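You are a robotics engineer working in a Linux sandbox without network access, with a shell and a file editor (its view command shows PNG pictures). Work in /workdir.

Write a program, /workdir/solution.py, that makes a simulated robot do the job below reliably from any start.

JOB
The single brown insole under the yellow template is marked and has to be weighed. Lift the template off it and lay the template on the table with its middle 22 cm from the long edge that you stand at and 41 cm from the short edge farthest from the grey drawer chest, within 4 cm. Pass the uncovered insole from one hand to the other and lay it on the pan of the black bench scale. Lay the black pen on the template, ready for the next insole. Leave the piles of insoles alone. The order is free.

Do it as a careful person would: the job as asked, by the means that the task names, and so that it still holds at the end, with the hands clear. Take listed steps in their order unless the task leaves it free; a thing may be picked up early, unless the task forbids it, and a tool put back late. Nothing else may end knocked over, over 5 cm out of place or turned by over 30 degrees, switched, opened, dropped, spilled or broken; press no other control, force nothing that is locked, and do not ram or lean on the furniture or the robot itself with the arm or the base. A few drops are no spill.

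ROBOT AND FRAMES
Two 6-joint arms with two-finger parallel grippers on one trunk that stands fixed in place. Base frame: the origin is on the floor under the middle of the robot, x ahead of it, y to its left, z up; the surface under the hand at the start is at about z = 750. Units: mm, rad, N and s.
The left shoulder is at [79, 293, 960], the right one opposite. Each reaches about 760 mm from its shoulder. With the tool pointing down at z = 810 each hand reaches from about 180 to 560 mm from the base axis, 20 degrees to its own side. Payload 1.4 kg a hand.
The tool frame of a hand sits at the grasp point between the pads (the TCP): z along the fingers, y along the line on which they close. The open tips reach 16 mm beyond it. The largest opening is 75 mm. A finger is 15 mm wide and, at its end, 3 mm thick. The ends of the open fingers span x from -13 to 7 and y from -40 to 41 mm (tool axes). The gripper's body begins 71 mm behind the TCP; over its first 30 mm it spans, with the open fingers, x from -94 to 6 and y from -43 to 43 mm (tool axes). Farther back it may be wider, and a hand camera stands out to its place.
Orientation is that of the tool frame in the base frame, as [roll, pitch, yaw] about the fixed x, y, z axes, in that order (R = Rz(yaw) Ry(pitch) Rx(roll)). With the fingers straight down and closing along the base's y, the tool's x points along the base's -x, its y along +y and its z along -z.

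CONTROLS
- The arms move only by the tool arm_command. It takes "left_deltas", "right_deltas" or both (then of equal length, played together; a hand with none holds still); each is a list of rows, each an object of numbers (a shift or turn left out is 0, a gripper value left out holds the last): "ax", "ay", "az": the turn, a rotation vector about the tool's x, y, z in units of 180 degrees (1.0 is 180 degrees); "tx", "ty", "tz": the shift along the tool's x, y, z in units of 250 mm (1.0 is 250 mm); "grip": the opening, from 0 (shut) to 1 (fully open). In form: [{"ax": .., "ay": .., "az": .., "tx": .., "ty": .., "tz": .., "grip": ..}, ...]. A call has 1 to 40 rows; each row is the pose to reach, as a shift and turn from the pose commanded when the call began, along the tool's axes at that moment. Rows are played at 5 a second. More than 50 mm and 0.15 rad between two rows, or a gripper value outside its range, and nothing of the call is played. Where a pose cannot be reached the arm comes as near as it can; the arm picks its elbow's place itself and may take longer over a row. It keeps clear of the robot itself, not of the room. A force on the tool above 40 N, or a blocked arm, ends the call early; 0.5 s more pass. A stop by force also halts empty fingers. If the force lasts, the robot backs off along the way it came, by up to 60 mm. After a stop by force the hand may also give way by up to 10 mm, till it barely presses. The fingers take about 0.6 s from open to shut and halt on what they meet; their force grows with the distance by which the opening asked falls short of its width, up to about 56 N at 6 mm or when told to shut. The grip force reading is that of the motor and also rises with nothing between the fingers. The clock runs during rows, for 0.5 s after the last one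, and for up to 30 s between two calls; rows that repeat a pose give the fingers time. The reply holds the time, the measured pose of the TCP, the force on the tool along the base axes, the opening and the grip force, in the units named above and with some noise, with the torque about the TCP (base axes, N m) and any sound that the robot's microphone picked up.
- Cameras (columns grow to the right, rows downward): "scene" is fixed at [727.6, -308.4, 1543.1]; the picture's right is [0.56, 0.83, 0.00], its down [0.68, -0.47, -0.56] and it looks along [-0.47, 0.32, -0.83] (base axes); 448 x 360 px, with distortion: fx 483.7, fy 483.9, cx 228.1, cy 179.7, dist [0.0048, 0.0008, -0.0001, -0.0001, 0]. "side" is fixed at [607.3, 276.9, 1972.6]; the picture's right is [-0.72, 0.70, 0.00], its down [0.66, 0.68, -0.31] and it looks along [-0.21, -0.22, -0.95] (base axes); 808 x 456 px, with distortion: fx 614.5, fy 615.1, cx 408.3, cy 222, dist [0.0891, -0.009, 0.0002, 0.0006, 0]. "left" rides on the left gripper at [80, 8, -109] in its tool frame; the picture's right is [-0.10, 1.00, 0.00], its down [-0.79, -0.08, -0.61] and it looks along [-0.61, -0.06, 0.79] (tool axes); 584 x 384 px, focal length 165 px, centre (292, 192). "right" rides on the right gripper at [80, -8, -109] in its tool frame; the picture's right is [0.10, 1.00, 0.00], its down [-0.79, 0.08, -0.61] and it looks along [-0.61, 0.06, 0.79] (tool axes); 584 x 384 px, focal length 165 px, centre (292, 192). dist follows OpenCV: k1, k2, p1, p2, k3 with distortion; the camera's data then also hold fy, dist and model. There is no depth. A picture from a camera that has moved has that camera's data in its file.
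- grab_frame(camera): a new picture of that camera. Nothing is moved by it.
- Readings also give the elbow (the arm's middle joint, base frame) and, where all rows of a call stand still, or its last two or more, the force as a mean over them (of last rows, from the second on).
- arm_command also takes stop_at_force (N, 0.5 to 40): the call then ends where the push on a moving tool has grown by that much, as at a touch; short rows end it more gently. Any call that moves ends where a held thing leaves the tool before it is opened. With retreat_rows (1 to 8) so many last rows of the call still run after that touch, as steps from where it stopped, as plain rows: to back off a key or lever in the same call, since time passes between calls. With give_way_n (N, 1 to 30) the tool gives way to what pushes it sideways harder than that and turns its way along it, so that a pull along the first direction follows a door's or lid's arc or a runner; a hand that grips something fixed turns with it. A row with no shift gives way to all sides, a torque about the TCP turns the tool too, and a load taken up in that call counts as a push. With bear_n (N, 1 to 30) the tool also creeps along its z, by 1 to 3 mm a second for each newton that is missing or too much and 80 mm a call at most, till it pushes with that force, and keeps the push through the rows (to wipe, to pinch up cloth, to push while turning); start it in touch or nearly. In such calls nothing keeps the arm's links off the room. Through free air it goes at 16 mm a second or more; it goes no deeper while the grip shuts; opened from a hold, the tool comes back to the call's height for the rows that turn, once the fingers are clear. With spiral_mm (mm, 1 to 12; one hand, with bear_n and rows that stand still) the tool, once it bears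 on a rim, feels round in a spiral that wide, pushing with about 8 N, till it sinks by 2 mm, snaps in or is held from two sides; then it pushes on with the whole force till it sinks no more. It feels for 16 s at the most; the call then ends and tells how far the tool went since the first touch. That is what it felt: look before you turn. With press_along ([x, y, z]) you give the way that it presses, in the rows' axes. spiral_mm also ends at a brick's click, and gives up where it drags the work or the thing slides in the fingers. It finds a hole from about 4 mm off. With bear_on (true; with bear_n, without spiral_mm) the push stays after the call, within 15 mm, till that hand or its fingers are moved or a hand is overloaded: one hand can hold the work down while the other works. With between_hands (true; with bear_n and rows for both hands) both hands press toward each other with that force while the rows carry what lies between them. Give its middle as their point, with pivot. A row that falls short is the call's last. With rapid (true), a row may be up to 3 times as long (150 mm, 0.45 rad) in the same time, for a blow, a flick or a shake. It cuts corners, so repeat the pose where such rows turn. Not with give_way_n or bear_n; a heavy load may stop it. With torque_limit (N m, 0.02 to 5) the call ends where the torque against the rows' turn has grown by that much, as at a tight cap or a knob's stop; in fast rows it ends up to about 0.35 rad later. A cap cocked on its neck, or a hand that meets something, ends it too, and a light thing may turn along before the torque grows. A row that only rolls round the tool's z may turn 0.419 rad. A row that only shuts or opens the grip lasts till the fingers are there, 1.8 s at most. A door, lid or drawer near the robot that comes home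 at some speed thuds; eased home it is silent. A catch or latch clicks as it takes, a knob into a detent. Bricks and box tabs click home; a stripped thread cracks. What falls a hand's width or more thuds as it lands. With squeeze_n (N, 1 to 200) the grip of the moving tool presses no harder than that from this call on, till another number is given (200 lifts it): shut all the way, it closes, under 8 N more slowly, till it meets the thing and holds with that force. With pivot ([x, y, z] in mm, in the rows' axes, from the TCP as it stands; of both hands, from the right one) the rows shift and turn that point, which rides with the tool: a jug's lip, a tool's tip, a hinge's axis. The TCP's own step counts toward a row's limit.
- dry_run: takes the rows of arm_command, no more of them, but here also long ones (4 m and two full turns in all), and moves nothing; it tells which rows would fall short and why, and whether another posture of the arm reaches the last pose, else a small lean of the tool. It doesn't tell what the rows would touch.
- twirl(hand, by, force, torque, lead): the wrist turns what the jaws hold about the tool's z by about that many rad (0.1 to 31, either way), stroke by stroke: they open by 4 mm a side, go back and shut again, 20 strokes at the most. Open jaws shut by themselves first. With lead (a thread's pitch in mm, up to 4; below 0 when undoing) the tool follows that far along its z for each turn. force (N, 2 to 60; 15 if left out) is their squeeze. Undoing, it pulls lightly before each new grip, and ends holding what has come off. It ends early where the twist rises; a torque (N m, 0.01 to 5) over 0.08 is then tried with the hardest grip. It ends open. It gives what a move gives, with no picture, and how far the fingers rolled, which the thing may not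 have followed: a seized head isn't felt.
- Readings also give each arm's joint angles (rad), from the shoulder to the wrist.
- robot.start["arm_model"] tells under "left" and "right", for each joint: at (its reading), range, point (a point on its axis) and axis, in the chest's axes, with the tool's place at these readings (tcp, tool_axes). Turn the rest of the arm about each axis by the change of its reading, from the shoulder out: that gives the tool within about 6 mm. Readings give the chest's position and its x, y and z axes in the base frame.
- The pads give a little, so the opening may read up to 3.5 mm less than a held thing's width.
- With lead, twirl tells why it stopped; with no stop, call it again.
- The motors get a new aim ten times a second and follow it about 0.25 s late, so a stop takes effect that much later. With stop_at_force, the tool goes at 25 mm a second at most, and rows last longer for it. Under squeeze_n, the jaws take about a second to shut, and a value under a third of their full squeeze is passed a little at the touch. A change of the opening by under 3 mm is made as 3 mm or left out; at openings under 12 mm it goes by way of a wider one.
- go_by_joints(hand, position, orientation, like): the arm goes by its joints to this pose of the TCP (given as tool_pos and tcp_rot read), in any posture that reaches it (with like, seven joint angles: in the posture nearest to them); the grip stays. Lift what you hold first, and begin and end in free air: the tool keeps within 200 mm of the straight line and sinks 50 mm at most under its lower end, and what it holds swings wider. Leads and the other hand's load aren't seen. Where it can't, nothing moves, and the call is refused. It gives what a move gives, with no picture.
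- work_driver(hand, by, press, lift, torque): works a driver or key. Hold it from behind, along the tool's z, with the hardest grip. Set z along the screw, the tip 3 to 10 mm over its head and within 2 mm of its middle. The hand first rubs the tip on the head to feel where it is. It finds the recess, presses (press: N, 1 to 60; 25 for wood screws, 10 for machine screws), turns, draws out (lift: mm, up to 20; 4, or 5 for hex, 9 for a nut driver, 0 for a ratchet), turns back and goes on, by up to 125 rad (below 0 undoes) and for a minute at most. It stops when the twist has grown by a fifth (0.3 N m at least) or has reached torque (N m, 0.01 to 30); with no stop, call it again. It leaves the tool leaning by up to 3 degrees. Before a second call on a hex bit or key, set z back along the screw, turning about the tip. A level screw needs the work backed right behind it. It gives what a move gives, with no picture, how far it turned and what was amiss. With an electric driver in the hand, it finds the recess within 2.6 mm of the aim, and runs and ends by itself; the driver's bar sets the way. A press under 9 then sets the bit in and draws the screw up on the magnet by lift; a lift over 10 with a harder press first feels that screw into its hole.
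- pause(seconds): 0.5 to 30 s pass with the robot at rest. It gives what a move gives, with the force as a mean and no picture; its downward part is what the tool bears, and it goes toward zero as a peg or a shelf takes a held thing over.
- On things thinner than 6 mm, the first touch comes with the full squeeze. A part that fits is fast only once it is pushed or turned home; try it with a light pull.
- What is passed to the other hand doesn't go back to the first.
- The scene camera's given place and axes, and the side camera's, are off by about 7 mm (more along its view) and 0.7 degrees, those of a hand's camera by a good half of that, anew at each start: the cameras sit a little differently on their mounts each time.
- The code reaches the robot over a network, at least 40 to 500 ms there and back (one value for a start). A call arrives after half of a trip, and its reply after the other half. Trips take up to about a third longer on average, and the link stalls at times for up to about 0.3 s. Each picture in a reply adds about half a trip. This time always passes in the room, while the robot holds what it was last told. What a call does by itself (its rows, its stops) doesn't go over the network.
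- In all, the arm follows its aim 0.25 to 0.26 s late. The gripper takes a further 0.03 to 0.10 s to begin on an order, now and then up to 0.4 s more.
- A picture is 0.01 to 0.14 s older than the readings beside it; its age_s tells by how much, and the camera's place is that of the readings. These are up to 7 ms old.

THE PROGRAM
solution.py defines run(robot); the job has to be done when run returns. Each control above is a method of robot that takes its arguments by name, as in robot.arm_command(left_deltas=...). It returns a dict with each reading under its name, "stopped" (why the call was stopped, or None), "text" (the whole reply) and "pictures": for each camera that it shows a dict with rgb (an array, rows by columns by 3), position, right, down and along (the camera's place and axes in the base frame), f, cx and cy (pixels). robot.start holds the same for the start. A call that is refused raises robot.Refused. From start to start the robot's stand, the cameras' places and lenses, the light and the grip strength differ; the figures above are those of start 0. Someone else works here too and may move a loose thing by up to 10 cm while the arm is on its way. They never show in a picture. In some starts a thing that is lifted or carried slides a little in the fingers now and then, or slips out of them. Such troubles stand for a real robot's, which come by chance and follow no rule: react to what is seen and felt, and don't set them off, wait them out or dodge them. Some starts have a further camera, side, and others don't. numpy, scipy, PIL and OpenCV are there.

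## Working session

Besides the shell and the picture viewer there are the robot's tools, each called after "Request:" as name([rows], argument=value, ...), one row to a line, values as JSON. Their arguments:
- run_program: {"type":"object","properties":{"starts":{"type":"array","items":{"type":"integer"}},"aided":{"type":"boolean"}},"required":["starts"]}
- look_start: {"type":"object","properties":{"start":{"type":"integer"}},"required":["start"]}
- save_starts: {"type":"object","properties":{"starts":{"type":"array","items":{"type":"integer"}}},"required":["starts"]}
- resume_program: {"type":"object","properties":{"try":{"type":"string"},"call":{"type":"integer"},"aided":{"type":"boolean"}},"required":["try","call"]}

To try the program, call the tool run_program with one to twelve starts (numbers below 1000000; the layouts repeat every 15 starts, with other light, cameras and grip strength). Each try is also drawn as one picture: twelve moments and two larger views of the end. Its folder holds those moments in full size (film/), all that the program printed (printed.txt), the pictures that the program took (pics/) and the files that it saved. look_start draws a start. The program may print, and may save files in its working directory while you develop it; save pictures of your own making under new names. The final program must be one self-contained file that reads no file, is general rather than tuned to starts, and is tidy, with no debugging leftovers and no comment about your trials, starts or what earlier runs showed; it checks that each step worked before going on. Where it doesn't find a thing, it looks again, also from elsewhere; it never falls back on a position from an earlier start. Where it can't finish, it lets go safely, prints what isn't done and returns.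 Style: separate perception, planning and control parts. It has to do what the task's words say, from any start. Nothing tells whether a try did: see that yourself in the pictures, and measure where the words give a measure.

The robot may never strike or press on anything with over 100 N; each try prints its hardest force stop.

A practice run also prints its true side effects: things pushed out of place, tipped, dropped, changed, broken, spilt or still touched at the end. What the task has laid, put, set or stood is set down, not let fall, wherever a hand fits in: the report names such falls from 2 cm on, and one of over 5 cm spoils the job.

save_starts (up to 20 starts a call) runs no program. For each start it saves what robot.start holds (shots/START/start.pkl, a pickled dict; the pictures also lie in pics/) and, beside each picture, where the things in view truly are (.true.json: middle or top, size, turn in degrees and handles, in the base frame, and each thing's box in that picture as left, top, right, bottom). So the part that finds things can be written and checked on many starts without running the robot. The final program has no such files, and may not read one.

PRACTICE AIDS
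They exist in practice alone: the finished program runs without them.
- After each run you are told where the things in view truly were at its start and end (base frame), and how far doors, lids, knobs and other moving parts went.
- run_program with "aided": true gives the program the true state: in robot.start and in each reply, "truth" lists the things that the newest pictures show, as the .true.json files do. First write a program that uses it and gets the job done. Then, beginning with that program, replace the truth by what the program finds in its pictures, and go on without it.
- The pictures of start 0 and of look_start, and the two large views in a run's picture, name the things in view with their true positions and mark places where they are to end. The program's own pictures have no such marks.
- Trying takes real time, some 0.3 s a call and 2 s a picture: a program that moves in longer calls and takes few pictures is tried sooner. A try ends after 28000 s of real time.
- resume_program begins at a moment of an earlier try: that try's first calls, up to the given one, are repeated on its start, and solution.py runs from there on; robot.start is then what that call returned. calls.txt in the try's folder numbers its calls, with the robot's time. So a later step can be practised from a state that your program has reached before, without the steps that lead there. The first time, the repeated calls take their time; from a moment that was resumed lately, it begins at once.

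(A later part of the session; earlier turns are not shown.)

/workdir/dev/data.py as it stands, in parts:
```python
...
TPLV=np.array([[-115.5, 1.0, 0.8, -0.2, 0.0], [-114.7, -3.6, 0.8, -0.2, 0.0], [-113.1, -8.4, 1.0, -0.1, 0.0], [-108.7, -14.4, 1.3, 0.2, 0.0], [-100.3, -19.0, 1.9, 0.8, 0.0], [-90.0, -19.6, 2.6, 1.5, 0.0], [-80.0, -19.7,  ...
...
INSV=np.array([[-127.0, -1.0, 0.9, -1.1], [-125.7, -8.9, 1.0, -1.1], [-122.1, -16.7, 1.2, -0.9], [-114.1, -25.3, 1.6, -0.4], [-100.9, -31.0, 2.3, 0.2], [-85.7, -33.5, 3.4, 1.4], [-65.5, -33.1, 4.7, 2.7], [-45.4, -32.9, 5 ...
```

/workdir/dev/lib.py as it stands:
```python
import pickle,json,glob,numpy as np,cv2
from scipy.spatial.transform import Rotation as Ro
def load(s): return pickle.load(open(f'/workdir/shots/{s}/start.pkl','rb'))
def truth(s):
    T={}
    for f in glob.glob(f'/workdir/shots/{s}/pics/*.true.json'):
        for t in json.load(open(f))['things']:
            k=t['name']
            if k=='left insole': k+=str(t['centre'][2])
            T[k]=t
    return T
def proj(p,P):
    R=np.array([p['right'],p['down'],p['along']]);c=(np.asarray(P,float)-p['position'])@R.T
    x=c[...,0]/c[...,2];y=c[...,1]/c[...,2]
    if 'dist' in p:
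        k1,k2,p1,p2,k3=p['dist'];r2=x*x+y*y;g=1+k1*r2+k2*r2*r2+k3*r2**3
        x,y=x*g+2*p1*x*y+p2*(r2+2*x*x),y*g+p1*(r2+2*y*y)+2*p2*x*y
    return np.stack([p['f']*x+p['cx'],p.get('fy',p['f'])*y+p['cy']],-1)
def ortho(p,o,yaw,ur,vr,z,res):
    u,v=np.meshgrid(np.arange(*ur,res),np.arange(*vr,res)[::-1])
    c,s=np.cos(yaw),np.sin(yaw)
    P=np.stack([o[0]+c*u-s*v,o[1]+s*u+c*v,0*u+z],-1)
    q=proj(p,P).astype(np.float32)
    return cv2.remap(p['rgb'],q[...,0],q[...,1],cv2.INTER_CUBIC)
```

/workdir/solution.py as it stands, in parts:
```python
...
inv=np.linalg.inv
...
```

View /workdir/dev/out/t.png

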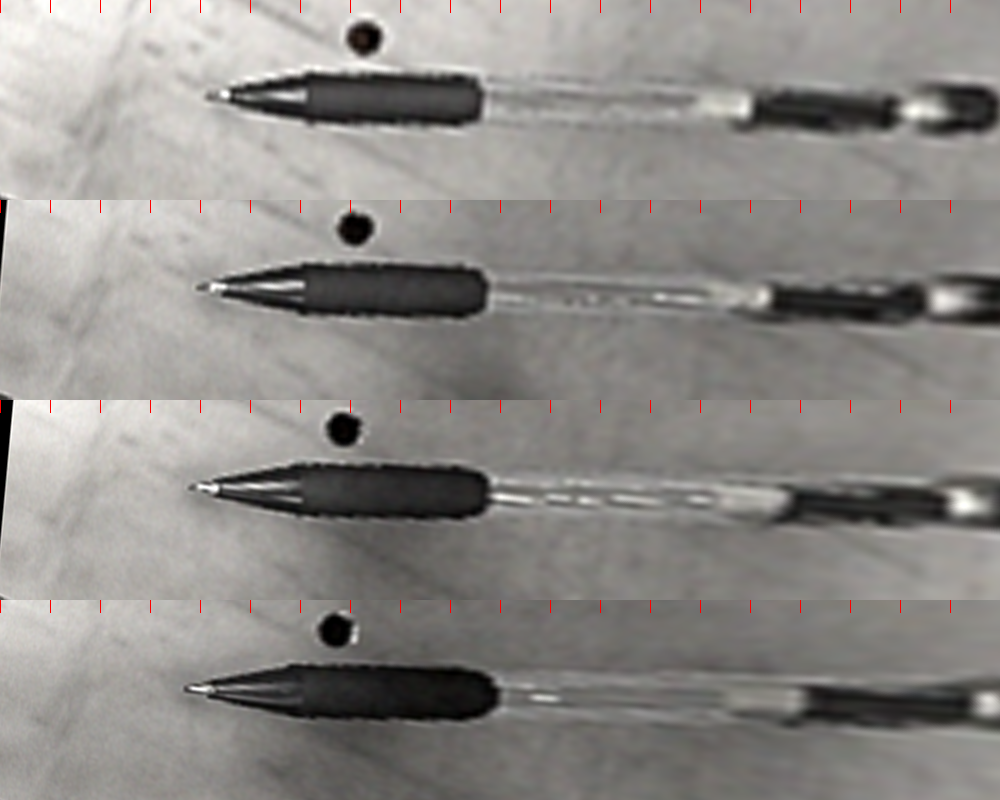

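```bash
cd /workdir/dev; cat > c1.py <<'E'
from lib import *
np.set_printoptions(precision=2,suppress=True,linewidth=200)
U=np.array([1,1,0])/2**.5;V=np.array([1,-1,0])/2**.5
S={}
for s in range(40):
    d=load(s);T=truth(s);c=np.array(T['left marking template']['centre'])*[1,1,0]
    for cam in('scene','side'):
        p=d['pictures'][cam];im=cv2.blur(p['rgb'],(3,3)).astype(float)
        def at(u,v,z):
            q=proj(p,c+u*U+v*V+[0,0,z]);x,y=np.round(q).astype(int)
            return im[y,x] if 0<=x<im.shape[1] and 0<=y<im.shape[0] else None
        tb=at(-134,85,750)
        if tb is None: continue
        for n,a in dict(table=tb,tpl=at(0,60,760),pile=at(148,60,795),floor=at(0,-165,750),floor2=at(310,100,750),floor3=at(-150,-160,750),edge=at(-70,-120,750),scale=at(-315,150,768),disp=at(-300,45,768)).items():
            if a is not None: S.setdefault(n,[]).append(np.r_[a/tb*tb.mean() if n!='table' else a,a[1]/tb[1]])
for n,a in S.items():
    a=np.array(a);r,g,b,k=a.T
    print(n,len(a),'g',np.percentile(g,[5,50,95]),'rel',np.percentile(k,[5,50,95]),'r/g',np.percentile(r/g,[5,25,50,75,95]),'b/g',np.percentile(b/g,[5,25,50,75,95]))
E
python3 c1.py
```

```text
table 80 g [142.95 186.   252.05] rel [1. 1. 1.] r/g [0.96 1.   1.02 1.04 1.08] b/g [0.93 0.95 0.98 1.   1.03]
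tpl 80 g [176.02 206.06 231.41] rel [0.85 1.06 1.41] r/g [1.06 1.11 1.17 1.19 1.22] b/g [0.44 0.48 0.51 0.53 0.58]
pile 76 g [ 86.44 109.48 130.55] rel [0.43 0.55 0.79] r/g [1.24 1.26 1.27 1.29 1.31] b/g [0.77 0.79 0.8  0.8  0.81]
floor 80 g [14.07 33.81 53.06] rel [0.08 0.18 0.28] r/g [1.01 1.55 1.63 1.71 1.85] b/g [0.77 0.83 0.86 0.89 1.  ]
floor3 80 g [10.08 33.97 82.56] rel [0.05 0.21 0.36] r/g [0.98 1.37 1.65 1.71 1.82] b/g [0.8  0.84 0.85 0.91 1.01]
edge 80 g [ 71.72 137.15 185.7 ] rel [0.36 0.75 0.97] r/g [1.   1.   1.01 1.02 1.11] b/g [0.97 0.98 0.99 1.   1.01]
scale 80 g [31.23 39.12 89.48] rel [0.15 0.22 0.53] r/g [0.98 0.99 1.   1.02 1.05] b/g [0.99 1.   1.02 1.03 1.06]
disp 80 g [ 35.03 130.67 199.75] rel [0.17 0.68 1.27] r/g [0.91 0.92 0.93 0.97 1.  ] b/g [0.9  0.92 0.94 0.96 1.01]
floor2 22 g [17.46 37.49 44.18] rel [0.12 0.18 0.23] r/g [1.52 1.58 1.63 1.74 1.81] b/g [0.65 0.83 0.86 0.88 0.91]
```

```bash
mkdir -p /workdir/dev/src; cd /workdir/dev/src; cat > a_head.py <<'E'
"""Uncover the marked insole, pass it from hand to hand onto the scale, and lay the pen on the template.

Lengths are in mm. A pose is a 4 x 4 matrix, in the base frame unless said otherwise. Headings,
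yaws and tilts are in degrees, rotation vectors in rad.
"""
from dataclasses import dataclass, replace
from itertools import product
from typing import Callable

import cv2
import numpy as np
from numpy.linalg import inv, norm
from scipy.spatial.transform import Rotation

TABLE_Z = 750.0
FROM_LONG_EDGE = 220.0      # where the template's middle belongs
FROM_SHORT_EDGE = 410.0
PAN_Z = TABLE_Z + 18.0
PAN_OFFSET = 18.0           # from the scale's middle to the pan's, away from the display


class Setback(Exception):
    """A step did not work; it may be tried again."""


# ======================================================================================
# Geometry
# ======================================================================================

def rot(vector):
    return cv2.Rodrigues(np.asarray(vector, float))[0]


def rotvec(matrix):
    return Rotation.from_matrix(matrix).as_rotvec()


def pose(position=(0, 0, 0), rotation=np.eye(3)):
    result = np.eye(4)
    result[:3, :3], result[:3, 3] = rotation, position
    return result


def flat_pose(xy, z, yaw):
    return pose([xy[0], xy[1], z], rot([0, 0, np.radians(yaw)]))


def raised(frame, height):
    return pose([0, 0, height]) @ frame


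def apply(frame, points):
    return np.asarray(points) @ frame[:3, :3].T + frame[:3, 3]


def direction(yaw):
    return np.array([np.cos(np.radians(yaw)), np.sin(np.radians(yaw))])


def bearing(vector):
    return np.degrees(np.arctan2(vector[1], vector[0]))


def yaw_of(frame):
    return bearing(frame[:2, 0])


def levelled(frame):
    return flat_pose(frame[:2, 3], frame[2, 3], yaw_of(frame))


def angle_between(one, other):
    return np.degrees(norm(rotvec(one[:3, :3] @ other[:3, :3].T)))


def apart(one, other):
    """Horizontal distance between two poses."""
    return norm(one[:2, 3] - other[:2, 3])


E
python3 - <<'E'
import sys,numpy as np,textwrap
sys.path.insert(0,'/workdir/dev')
from data import *
def fmt(V):
    items=['('+', '.join('%g'%(x+0) for x in r)+'),' for r in V]
    lines=[];cur='   '
    for it in items:
        if len(cur)+1+len(it)>99: lines.append(cur);cur='   '
        cur+=' '+it
    lines.append(cur);return '\n'.join(lines)
T=TPLV.copy();T[:,:4]=np.round(T[:,:4],1)
rows=[r if r[4] else r[:4] for r in T.tolist()]
open('/workdir/dev/src/tpl.txt','w').write(fmt(rows));open('/workdir/dev/src/ins.txt','w').write(fmt(INSV.tolist()))
E
cat > b_perc.py <<'E'
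# ======================================================================================
# Perception: pictures and colours
# ======================================================================================

def sample(image, pixels):
    pixels = pixels.astype(np.float32)
    return cv2.remap(image, pixels[..., 0], pixels[..., 1], cv2.INTER_LINEAR,
                     borderMode=cv2.BORDER_REPLICATE)


def white_balanced(rgb):
    """The picture without its colour cast, taking the steel table for grey."""
    rgb = rgb.astype(np.float32)
    high, low = rgb.max(-1), rgb.min(-1)
    grey = (low > 80) & (high < 250) & (high - low < 0.17 * high)
    if grey.sum() < 500:
        return rgb
    cast = np.median(rgb[grey] / rgb[grey].mean(-1, keepdims=True), axis=0)
    return np.where(low[..., None] > 250, rgb, rgb / cast).astype(np.float32)


class View:
    """A picture with its camera's pose and lens; `free` marks the pixels that show the room."""

    def __init__(self, picture):
        self.rgb = white_balanced(picture["rgb"])
        axes = np.array([picture["right"], picture["down"], picture["along"]]).T
        self.camera = pose(picture["position"], Rotation.from_matrix(axes).as_matrix())
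        self.focal = np.array([picture["f"], picture.get("fy", picture["f"])])
        self.centre = np.array([picture["cx"], picture["cy"]]) - 0.5
        self.radial = (picture.get("dist") or (0.0, 0.0))[:2]
        self.free = np.zeros(self.rgb.shape[:2], np.float32)
        self.free[3:-3, 3:-3] = 1

    def project(self, points, frame=np.eye(4)):
        """Pixels of points given in `frame`; those behind the camera fall outside the picture."""
        local = apply(inv(self.camera) @ frame, points)
        ray = local[..., :2] / np.maximum(local[..., 2:], 1e-3)
        square = np.minimum((ray * ray).sum(-1, keepdims=True), 1.5)
        ray = ray * (1 + self.radial[0] * square + self.radial[1] * square ** 2)
        return np.clip(ray * self.focal + self.centre, -3000, 3000)

    def from_above(self, centre, half, z, step):
        """A square of the plane at height z as seen from above (columns along x, rows along y):
        its colours, which of them are in view, and the points they belong to."""
        offsets = step * np.arange(-int(half / step), int(half / step) + 1)
        xy = np.stack(np.meshgrid(centre[0] + offsets, centre[1] + offsets), -1)
        pixels = self.project(np.dstack([xy, np.full(xy.shape[:2], z)]))
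        return sample(self.rgb, pixels), sample(self.free, pixels) > 0.5, xy


def disc(size):
    return cv2.getStructuringElement(cv2.MORPH_ELLIPSE, (size, size))


def yellowness(rgb):
    r, g, b = np.moveaxis(rgb, -1, 0)
    return np.clip(((g - b) - 0.75 * (r - g)) / (r + g + b + 150) / 0.12, 0, 1.2)


def warmth(rgb):
    return np.clip((rgb[..., 0] - rgb[..., 2]) / (rgb[..., 0] + rgb[..., 2] + 60) / 0.2, 0, 1.2)


def redness(rgb):
    """High on the floor and on cardboard, low on all that lies on the table."""
    red, green = np.moveaxis(cv2.blur(rgb, (3, 3)), -1, 0)[:2]
    return np.clip(((red - green) / (red + green + 10) - 0.135) / 0.05, 0, 1)


def brownness(rgb):
    return warmth(rgb) * np.clip(1.3 - 1.6 * yellowness(rgb), 0, 1)


def brown_patch(rgb):
    return np.minimum(1.6 * brownness(rgb), 1) * (1 - redness(rgb))


def darkness(rgb):
    return -np.log(rgb.max(-1) + 20)


def black_patch(rgb):
    """Colourless and much darker than the table near by."""
    shade = rgb.max(-1)
    near = cv2.blur(cv2.dilate(cv2.medianBlur(shade, 5), disc(15)), (9, 9))
    return np.clip((0.85 - shade / np.maximum(near, 90)) / 0.4, 0, 1) * (1 - np.minimum(2 * warmth(rgb), 1))


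def black_streak(rgb):
    """Thin, dark, and with table or template on both sides."""
    ground = cv2.morphologyEx(rgb, cv2.MORPH_CLOSE, disc(13))
    level = ground.max(-1)
    contrast = np.clip((1 - rgb.max(-1) / (level + 1)) / 0.5, 0, 1)
    return contrast * np.clip((level - 55) / 30, 0, 1) * np.clip(1.5 - 3 * brownness(ground), 0, 1)


# ======================================================================================
# Perception: the things' shapes
# ======================================================================================

class Outline:
    """A flat thing, as counter-clockwise rings of corners in its own frame. A corner is
    (x, y, top z, bottom z), with a fifth number where its bottom stands out in y."""

    SPACING = 4.0

    def __init__(self, *rings):
        rings = [np.array([(*corner, 0)[:5] for corner in ring], float) for ring in rings]
        self.tops = [ring[:, :3] for ring in rings]
        self.bottoms = [np.c_[ring[:, 0], ring[:, 1] + ring[:, 4], ring[:, 3]] for ring in rings]
        self.radius = max(norm(top[:, :2], axis=1).max() for top in self.tops)
        samples = []
        for top, bottom in zip(self.tops, self.bottoms):
            for this in range(len(top)):
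                side = top[this] - top[this - 1]
                count = round(norm(side[:2]) / self.SPACING)
                for back in (np.arange(count) + 0.5) / max(count, 1):
                    samples.append((top[this] - back * side,
                                    bottom[this] - back * (bottom[this] - bottom[this - 1]),
                                    side / norm(side)))
        self.upper, self.lower, self.tangent = np.moveaxis(np.array(samples), 1, 0)

    def silhouette(self, view, frame):
        """The rim as the view shows it: points, their pixels, outward normals and weights."""
        eye = apply(inv(frame), view.camera[:3, 3])
        flank_seen = (np.cross(self.tangent, self.upper - self.lower) * (eye - self.upper)).sum(1) > 0
        points = np.where(flank_seen[:, None], self.lower, self.upper)
        pixels = view.project(points, frame)
        along = view.project(points + self.tangent, frame) - pixels
        length = norm(along, axis=1) + 1e-9
        normals = np.c_[-along[:, 1], along[:, 0]] / length[:, None]
        body = np.zeros(view.free.shape, np.uint8)
        for top, bottom in zip(self.tops, self.bottoms):
            a, b = (np.round(16 * view.project(ring, frame)).astype(np.int32) for ring in (top, bottom))
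            cv2.fillPoly(body, [a], 255, shift=4)
            for flank in np.stack([a, np.roll(a, -1, 0), np.roll(b, -1, 0), b], 1):
                cv2.fillConvexPoly(body, flank, 255, shift=4)
        seen = (sample(view.free, pixels[None])[0] > 0.5) & (sample(body, (pixels + 2 * normals)[None])[0] < 128)
        return points[seen], pixels[seen], normals[seen], np.minimum(length[seen] * self.SPACING / 3, 1)

    def kernel(self, yaw, step, band, solid, width):
        """A filter that weighs the inside (all of it if solid, else a band) against a band outside."""
        half = int((self.radius + band) / step) + 2
        mask = np.zeros((2 * half + 1, 2 * half + 1), np.uint8)
        for top in self.tops:
            corners = apply(flat_pose((0, 0), 0, yaw), top * [1, width, 1])[:, :2] / step + half
            cv2.fillPoly(mask, [np.round(16 * corners).astype(np.int32)], 1, shift=4)
        brush = disc(2 * round(band / step) + 1)
        inside = mask if solid else mask - cv2.erode(mask, brush)
        outside = cv2.dilate(mask, brush) - mask
        return (inside / inside.sum() - outside / outside.sum()).astype(np.float32)


def rounded_rectangle(length, width, radius):
    return [(*(np.sign(direction(45 + quarter)) * [length / 2 - radius, width / 2 - radius]
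               + radius * direction(quarter + part)), 0, 0)
            for quarter in (0, 90, 180, 270) for part in (0, 30, 60, 90)]


@dataclass(frozen=True, eq=False)
class Thing:
    name: str
    outline: Outline
    rest: float                 # height of its origin over what it lies on
    patch: Callable             # 1 on the thing and 0 round it, in a view from above
    rim: Callable               # falls off at its rim, in any picture
    band: float = 10.0
    solid: bool = True
    slender: bool = False       # too thin for a picture to tell how it leans
    least_match: float = 0.45


# The template and the insole have their x from heel to toe, the pen from tip to button.
TEMPLATE = Thing("template", Outline([
@@TPL@@
]), rest=8.0, patch=lambda rgb: np.minimum(1.5 * yellowness(rgb), 1), rim=yellowness)

INSOLE = Thing("insole", Outline([
@@INS@@
]), rest=6.0, patch=brown_patch, rim=brownness)

PEN = Thing("pen", Outline(
    [(-71, -1.6, 1, -1), (-57, -4.2, 2, -2), (-23, -4.8, 2, -2), (-23, 4.8, 2, -2), (-57, 4.2, 2, -2),
     (-71, 1.6, 1, -1)],
    [(29, -3.3, 2, -2), (73, -3.8, 2, -2), (73, 3.8, 2, -2), (29, 3.3, 2, -2)],
), rest=5.0, patch=black_streak, rim=darkness, band=8.0, slender=True, least_match=0.35)

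SCALE = Thing("scale", Outline(rounded_rectangle(220, 170, 20)), rest=PAN_Z - TABLE_Z,
              patch=black_patch, rim=darkness, solid=False, least_match=0.4)
DISPLAY = [(x, y, 0) for x in range(-90, -64, 4) for y in range(-26, 27, 4)]    # on the scale


# ======================================================================================
# Perception: finding and fitting
# ======================================================================================

@dataclass
class Sighting:
    pose: np.ndarray
    quality: float              # 0 to 1
    width: float = 1.0          # under 1 where a grip squashes the thing


def search(view, thing, centre, radius, z, width=1.0):
    """The level pose at height z, within radius of centre, that matches the picture best."""
    step = 2.0
    colours, seen, xy = view.from_above(centre, radius + thing.outline.radius + 2 * thing.band, z, step)
    evidence = ((thing.patch(colours) - 0.5 * (not thing.slender)) * seen).astype(np.float32)
    allowed = norm(xy - centre, axis=2) <= radius
    best = Sighting(flat_pose(centre, z, 0), 0.0, width)
    for yaw in range(0, 360, 3):
        kernel = thing.outline.kernel(yaw, step, thing.band, thing.solid, width)
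        match = cv2.filter2D(evidence, -1, kernel, borderType=cv2.BORDER_CONSTANT)
        _, score, _, (column, row) = cv2.minMaxLoc(match, allowed.astype(np.uint8))
        if score > best.quality:
            best = Sighting(flat_pose(xy[row, column], z, yaw), score, width)
    return best


def find_steps(feature, pixels, normals, reach):
    """How far along each normal the feature falls off most, and by how much."""
    offsets = np.arange(-reach - 2, reach + 2.01, 0.5)
    profiles = sample(feature, pixels[:, None] + offsets[None, :, None] * normals[:, None])
    step_filter = np.array([0.5, 1, 1, 0.6, 0, -0.6, -1, -1, -0.5]) / 3.1
    fall = np.lib.stride_tricks.sliding_window_view(profiles, 9, axis=1) @ step_filter
    offsets = offsets[4:-4]
    peak = np.clip(np.argmax(fall * (1 - 0.3 * (offsets / reach) ** 2), 1), 1, len(offsets) - 2)
    before, top, after = (fall[np.arange(len(fall)), peak + k] for k in (-1, 0, 1))
    between = np.clip(0.5 * (before - after) / np.minimum(before - 2 * top + after, -1e-6), -1, 1)
    return offsets[peak] + 0.5 * between, top


def adjust(misfit, values, spread, weights, softness):
    """One robust least-squares step on `values`, which are expected within `spread` of zero."""
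    now = misfit(values)
    slopes = np.array([(misfit(values + 1e-3 * nudge) - now) / 1e-3 for nudge in np.diag(spread)]).T
    weights = weights / (softness ** 2 + now ** 2)
    normal = slopes.T @ (slopes * weights[:, None]) + np.eye(len(values))
    return values - spread * np.linalg.solve(normal, slopes.T @ (weights * now) + values / spread)


def nudged(frame, values):
    return pose(frame[:3, 3] + values[:3], rot(values[3:6]) @ frame[:3, :3])


def fit(view, thing, guess, reaches=(14, 10, 6, 4, 3, 2, 2), width=1.0, width_spread=1e-4):
    """The full pose near `guess` that lays the thing's rim on the edges in the picture."""
    feature = thing.rim(view.rgb)
    lean = 0.03 if thing.slender else 0.15
    spread = np.array([50, 50, 20, lean, lean, 0.5, width_spread])
    values = np.zeros(7)

    def frame(v):
        return nudged(guess, v) @ np.diag([1, width + v[6], 1, 1])

    for reach in reaches:
        points, pixels, normals, weights = thing.outline.silhouette(view, frame(values))
        if len(points) < 12:
            return Sighting(guess, 0.0, width)
        offsets, falls = find_steps(feature, pixels, normals, reach)
        edges, clear = pixels + normals * offsets[:, None], falls > 0.25

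        def misfit(v):
            return ((view.project(points, frame(v)) - edges) * normals).sum(1)

        for _ in range(4):
            values = adjust(misfit, values, spread, weights * clear, max(0.6, reach / 3))
    agreed = clear & (abs(misfit(values)) < 1.2)
    quality = agreed.sum() / max(len(points), 0.4 * len(thing.outline.upper))
    return Sighting(nudged(guess, values), quality, width + values[6])


def pan_of(view, scale):
    """The pan's pose, with its x pointing away from the scale's pale green display."""
    def green(frame):
        return np.mean(sample(view.rgb, view.project(DISPLAY, frame)[None])[0] @ [-0.5, 1, -0.5])

    ends = (scale, scale @ flat_pose((0, 0), 0, 180))
    return max(ends, key=green) @ pose([PAN_OFFSET, 0, 0])


# ======================================================================================
# Perception: the table's edges
# ======================================================================================

@dataclass
class Edge:
    normal: np.ndarray          # points onto the table
    point: np.ndarray           # middle of the stretch that was seen
    length: float

    def depth(self, xy):
        """How far inside the edge a point lies."""
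        return (np.asarray(xy) - self.point) @ self.normal


def table_rim(view, z=TABLE_Z):
    """Points where the steel top ends against the floor, with their inward directions."""
    colours, seen, xy = view.from_above((450, 100), 650, z, 2.0)
    smooth = cv2.blur(colours, (3, 3))
    outside = cv2.morphologyEx(((redness(colours) > 0.5) & seen).astype(np.uint8), cv2.MORPH_OPEN, disc(3))
    grey = (smooth.min(-1) > 60) & (warmth(smooth) < 0.35) & seen
    top = cv2.morphologyEx(grey.astype(np.uint8), cv2.MORPH_OPEN, disc(3))
    rim = (top > cv2.erode(top, disc(3))) & (cv2.dilate(outside, disc(11)) > 0)
    slope = cv2.GaussianBlur(top.astype(np.float32), (0, 0), 3)
    inward = np.dstack(np.gradient(slope)[::-1])[rim]
    return xy[rim], inward / (norm(inward, axis=1, keepdims=True) + 1e-9)


def straight_edge(points, inward, yaws):
    """The longest straight stretch of rim whose inward direction has one of these yaws."""
    best = np.zeros((0, 2)), None
    for normal in map(direction, yaws):
        facing = points[inward @ normal > 0.9]
        if len(facing) > len(best[0]):
            depth = np.sort(facing @ normal)
            start = depth[np.argmax(np.searchsorted(depth, depth + 5) - np.arange(len(depth)))]
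            on_line = facing[abs(facing @ normal - start - 2.5) <= 2.5]
            if len(on_line) > len(best[0]):
                best = on_line, normal
    on_line, rough = best
    if len(on_line) < 25:
        return None
    normal = np.linalg.svd(on_line - on_line.mean(0), full_matrices=False)[2][1]
    return Edge(normal * np.sign(normal @ rough), on_line.mean(0), 2.0 * len(on_line) / abs(rough).max())


def long_edge(rim):
    """The edge that the robot stands at."""
    edge = straight_edge(*rim, np.arange(-80, 81, 1.0))
    return edge if edge and edge.length > 150 and -450 < edge.depth((0, 0)) < 0 else None


def short_edge(rim, front):
    """The edge at the robot's left; the drawer chest stands beyond the table's other end."""
    yaw = bearing(front.normal) - 90
    edge = straight_edge(*rim, yaw + np.arange(-6, 6.1, 1.0))
    return edge if edge and edge.length > 90 and edge.depth((0, 0)) > 0 else None


# ======================================================================================
# Perception: the hand cameras
# ======================================================================================

# A finger's outline as its camera sees it, in the tool frame, with y from the finger's pad.
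FINGER = np.array([(-31.3, 0.6, -17.5), (-5.1, -0.2, 13.9), (6.4, 0.7, 15.4), (4.8, 2.8, 18.6),
                   (5.5, 7.7, -11.5), (6.6, 21.1, -46.3)])
FINGER_SAMPLES = (12, 3, 1, 6, 12)
FINGER_ROOT = np.array([(6, 35, -71), (-60, 0, -60)])
GRIPPER_BODY = np.array(list(product((-94, 6), (-52, 52), (-66, -130))), float)


def nominal_mount(side):
    """The pose of a hand's camera in its tool frame, as the robot reckons with it."""
    sign = 1 if side == "left" else -1
    axes = [[-0.0975 * sign, -0.7869, -0.6093], [0.9952, -0.0771 * sign, -0.0596 * sign],
            [0, -0.6122, 0.7907]]
    return pose([80.2, 7.85 * sign, -109.2], Rotation.from_matrix(axes).as_matrix())


def both_fingers(corners, opening):
    return [(corners + [0, opening / 2, 0]) * [1, sign, 1] for sign in (1, -1)]


def mask_gripper(view, tool, opening):
    """Take the pixels that the hand itself covers out of the view."""
    parts = both_fingers(np.vstack([FINGER, FINGER_ROOT]), opening) + [GRIPPER_BODY]
    covered = np.zeros(view.free.shape, np.uint8)
    for part in parts:
        pixels = np.round(view.project(part, tool)).astype(np.int32)
        cv2.fillPoly(covered, [cv2.convexHull(pixels) if part is GRIPPER_BODY else pixels], 1)
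    view.free[cv2.dilate(covered, disc(5)) > 0] = 0


def fit_mount(view, nominal, opening):
    """Where the camera really sits on the hand, from the fingers' outline in its picture."""
    points, tangents = [], []
    for sign, corners in zip((1, -1), both_fingers(FINGER, opening)):
        for a, b, count in zip(corners, corners[1:], FINGER_SAMPLES):
            points += [a + (b - a) * (k + 0.5) / count for k in range(count)]
            tangents += [sign * (b - a) / norm(b - a)] * count
    points, tangents = np.array(points), np.array(tangents)

    def outline(values):
        tool = view.camera @ inv(nudged(nominal, values))
        pixels = view.project(points, tool)
        along = view.project(points + 0.3 * tangents, tool) - pixels
        return pixels, np.c_[along[:, 1], -along[:, 0]] / norm(along, axis=1, keepdims=True)

    feature = darkness(view.rgb)
    smooth = cv2.GaussianBlur(feature, (0, 0), 1)
    shifts = np.array(list(product(range(-14, 15), repeat=2)), float)[:, None]
    mm_per_pixel = norm(nominal[:3, 3]) / view.focal[0]
    trials = []
    for forward in range(-15, 16, 3):
        pixels, normals = outline(np.r_[nominal[:3, 2] * forward, 0, 0, 0])
        falls = sample(smooth, pixels - 1.5 * normals + shifts) - sample(smooth, pixels + 1.5 * normals + shifts)
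        scores = np.clip(falls, -0.1, 0.3).mean(1)
        trials.append((scores.max(), *(-mm_per_pixel * shifts[scores.argmax(), 0]), forward))
    values = np.r_[nominal[:3, :3] @ max(trials)[1:], 0, 0, 0]
    spread = np.array([5, 5, 5, 0.003, 0.003, 0.003])
    for reach in (4, 3, 2, 2):
        pixels, normals = outline(values)
        offsets, falls = find_steps(feature, pixels, normals, reach)
        edges = pixels + normals * offsets[:, None]
        values = adjust(lambda v: ((outline(v)[0] - edges) * normals).sum(1), values, spread,
                        2.5 * (falls > 0.15), 0.7)
    return Sighting(nudged(nominal, values), np.mean((abs(offsets) < 0.8) & (falls > 0.15)))


E
cat > build.py <<'E'
import sys,os
d=os.path.dirname(os.path.abspath(__file__))
parts=[p for p in ('a_head.py','b_perc.py','c_plan.py','d_ctrl.py','e_job.py') if os.path.exists(f'{d}/{p}')]
s=''.join(open(f'{d}/{p}').read() for p in parts)
s=s.replace('@@TPL@@',open(d+'/tpl.txt').read()).replace('@@INS@@',open(d+'/ins.txt').read()).rstrip()+'\n'
open(d+'/../sol.py','w').write(s)
if len(sys.argv)>1:
    for x in sys.argv[1:]:
        if x!='clean': s+='\n\n'+open(f'{d}/{x}').read()
    open('/workdir/solution.py','w').write(s)
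E
python3 build.py; cd ..; cat > t1.py <<'E'
import time,sys
from lib import load,truth
from sol import *
np.set_printoptions(precision=1,suppress=True,linewidth=200)
U=np.array([1,1])/2**.5;V=np.array([1,-1])/2**.5
for s in range(int(sys.argv[1]),int(sys.argv[2])):
    d=load(s);T=truth(s);c=np.array(T['left marking template']['centre'][:2]);goal=c+[-34,-155];o=f'{s:2d}'
    for cam in('scene','side'):
        v=View(d['pictures'][cam]);o+=' |'
        for th,n in((TEMPLATE,'left marking template'),(PEN,'pen'),(SCALE,'bench scale pan')):
            r=search(v,th,(450,0),380,TABLE_Z+th.rest);P=pan_of(v,r.pose) if th is SCALE else r.pose
            t=T[n];ty=t['yaw']+90*(th is SCALE)
            o+=' %s %.2f %3.0f %4.0f'%(th.name[0].upper(),r.quality,norm(P[:2,3]-(t.get('centre') or t['top'])[:2]),(yaw_of(P)-ty+180)%360-180)
        rim=table_rim(v);L=long_edge(rim);S=L and short_edge(rim,L)
        o+=' L'+(' %4.0f %3.0f %4.1f'%(L.length,L.depth(goal)-220,bearing(L.normal)+45) if L else ' '*14)+' S'+(' %4.0f %3.0f'%(S.length,(S.point-goal)@U-410) if S else ' '*9)
    print(o,flush=True)
E
time (python3 t1.py 0 10 > out/a.txt & python3 t1.py 10 20 > out/b.txt; wait); cat out/a.txt out/b.txt
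```

```text
Traceback (most recent call last):
  File "/workdir/dev/t1.py", line 9, in <module>
    v=View(d['pictures'][cam]);o+=' |'
  File "/workdir/dev/sol.py", line 111, in __init__
    self.radial = (picture.get("dist") or (0.0, 0.0))[:2]
                   ^^^^^^^^^^^^^^^^^^^^^^^^^^^^^^^^^
ValueError: The truth value of an array with more than one element is ambiguous. Use a.any() or a.all()
Traceback (most recent call last):
  File "/workdir/dev/t1.py", line 9, in <module>
    v=View(d['pictures'][cam]);o+=' |'
  File "/workdir/dev/sol.py", line 111, in __init__
    self.radial = (picture.get("dist") or (0.0, 0.0))[:2]
                   ^^^^^^^^^^^^^^^^^^^^^^^^^^^^^^^^^
ValueError: The truth value of an array with more than one element is ambiguous. Use a.any() or a.all()

real	0m0.671s
user	0m0.960s
sys	0m0.146s
```

```bash
cd /workdir/dev; sed -i 's/self.radial = (picture.get("dist") or (0.0, 0.0))\[:2\]/self.radial = picture.get("dist", (0.0, 0.0))[:2]/' src/b_perc.py; python3 src/build.py; export OMP_NUM_THREADS=1; time (python3 t1.py 0 10 > out/a.txt & python3 t1.py 10 20 > out/b.txt; wait); cat out/a.txt out/b.txt; python3 -c "
from lib import *
import collections
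print(collections.Counter((c,tuple(sorted(p)),p.get('model'),p['rgb'].shape) for s in range(40) for c,p in load(s)['pictures'].items()))
print([round(float(load(s)['pictures']['left']['f'])) for s in range(15)])"
```

```text
 0 | T 0.83  12    0 P 0.54  11    0 S 0.83  11    0 L  414   0 -1.0 S          | T 0.86   7    0 P 0.60   7    0 S 0.73   8    0 L               S         
 1 | T 0.80   3    0 P 0.51   5    0 S 0.54   4    0 L  438  -5  0.1 S  198  -7 | T 0.84   1    0 P 0.69   1    0 S 0.86   0    0 L  433  -3  0.1 S  353  -3
 2 | T 0.62   7    0 P 0.55   1    0 S 0.79   4    0 L  455  -1  0.2 S  149   5 | T 0.85  10    0 P 0.70   9    0 S 0.64  12    0 L  512 -10  0.0 S  158   3
 3 | T 0.71   8    0 P 0.51  11    0 S 0.74  12    0 L  433 -13 -0.1 S          | T 0.86   4    0 P 0.68   5    0 S 0.62   9    0 L  334   2 -0.5 S         
 4 | T 0.84  16    0 P 0.67  21    0 S 0.44  11    3 L  387  -4  0.5 S          | T 0.86   4    0 P 0.69   4    0 S 0.64   7    0 L               S         
 5 | T 0.82   8    0 P 0.52   7    0 S 0.69   4    0 L  455   1  0.3 S          | T 0.83   5    0 P 0.68   6    0 S 0.62   4    0 L  386  -2 -0.5 S  555   1
 6 | T 0.79   7    0 P 0.66  11    0 S 0.42   9   -3 L  295  -6  0.6 S          | T 0.82   2    0 P 0.66   3    0 S 0.51   2    0 L  503  -2  0.2 S  279  -7
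 7 | T 0.77  17    0 P 0.51  17    0 S 0.36  22   -3 L  450  12 -0.5 S  224   8 | T 0.85   8    0 P 0.69   2    0 S 0.79   5    0 L  733  -1 -0.2 S  333   7
 8 | T 0.71  21    0 P 0.53  16    0 S 0.80   7    0 L  420  15  1.2 S          | T 0.82  11    0 P 0.65  11    0 S 0.90   9    0 L  309  11 -0.4 S  258   1
 9 | T 0.87  23    0 P 0.67  26    0 S 0.61  38    0 L  554  20 -0.3 S          | T 0.83  10    0 P 0.66   9    0 S 0.36   5    0 L  537 -10 -0.2 S  346 -11
10 | T 0.81   2    0 P 0.58   3    0 S 0.83   4    0 L  455  -4 -0.3 S          | T 0.85   2    0 P 0.69   1    0 S 0.67   0    0 L  455  -3 -0.2 S  244  -3
11 | T 0.73   6    0 P 0.45 158  -24 S 0.45   4    0 L  351   5 -0.0 S  167   3 | T 0.85   9    0 P 0.68   9    0 S 0.54   9    0 L  512  -8 -0.0 S  286 -10
12 | T 0.84  13    0 P 0.46 181  162 S 0.50  12    0 L  328  -2 -0.1 S          | T 0.85   6    0 P 0.67   8    0 S 0.70   3    0 L  292   0  0.8 S         
13 | T 0.77   5    0 P 0.50   5    0 S 0.30   2   -3 L  420  -6 -1.4 S  252  -2 | T 0.89   2    0 P 0.67   5    0 S 0.78   6    0 L  396  -7  0.1 S  178  -4
14 | T 0.81  14    0 P 0.46 168  -24 S 0.55  19    0 L  348 -18  0.6 S          | T 0.88  12    0 P 0.71   8    0 S 0.86  13    0 L  356   7  0.4 S         
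15 | T 0.82   6    0 P 0.63   5    0 S 0.39  10    0 L  173  -5  0.2 S          | T 0.84   7    0 P 0.70   9    0 S 0.60   6    0 L               S         
16 | T 0.75   5    0 P 0.53   1    0 S 0.46   2    0 L  486   1 -0.3 S          | T 0.88   3    0 P 0.72   3    0 S 0.68   8    0 L               S         
17 | T 0.82   2    0 P 0.59   8    0 S 0.73  13    0 L  489  -9  0.8 S  282  -3 | T 0.83   7    0 P 0.70   5    0 S 0.71   9    0 L               S         
18 | T 0.77  12    0 P 0.50  13    3 S 0.53  10    3 L  420  -1  0.7 S          | T 0.69   6    0 P 0.66   8    0 S 0.61   9    0 L  238   4 -0.2 S  468  -0
19 | T 0.83   6    0 P 0.52   6    0 S 0.65   6    0 L  444  -6 -0.4 S          | T 0.84   7    0 P 0.71   9    0 S 0.61   5    0 L  253  -1  0.6 S         
Counter({('scene', ('age_s', 'along', 'cx', 'cy', 'dist', 'down', 'f', 'fy', 'model', 'position', 'rgb', 'right'), 'radial', (360, 448, 3)): 40, ('right', ('age_s', 'along', 'cx', 'cy', 'down', 'f', 'position', 'rgb', 'right'), None, (384, 584, 3)): 40, ('left', ('age_s', 'along', 'cx', 'cy', 'down', 'f', 'position', 'rgb', 'right'), None, (384, 584, 3)): 40, ('side', ('age_s', 'along', 'cx', 'cy', 'dist', 'down', 'f', 'fy', 'model', 'position', 'rgb', 'right'), 'radial', (456, 808, 3)): 40})
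[165, 165, 165, 165, 165, 165, 165, 165, 165, 165, 165, 165, 165, 165, 165]
real	1m16.058s
user	2m26.045s
sys	0m1.259s
```

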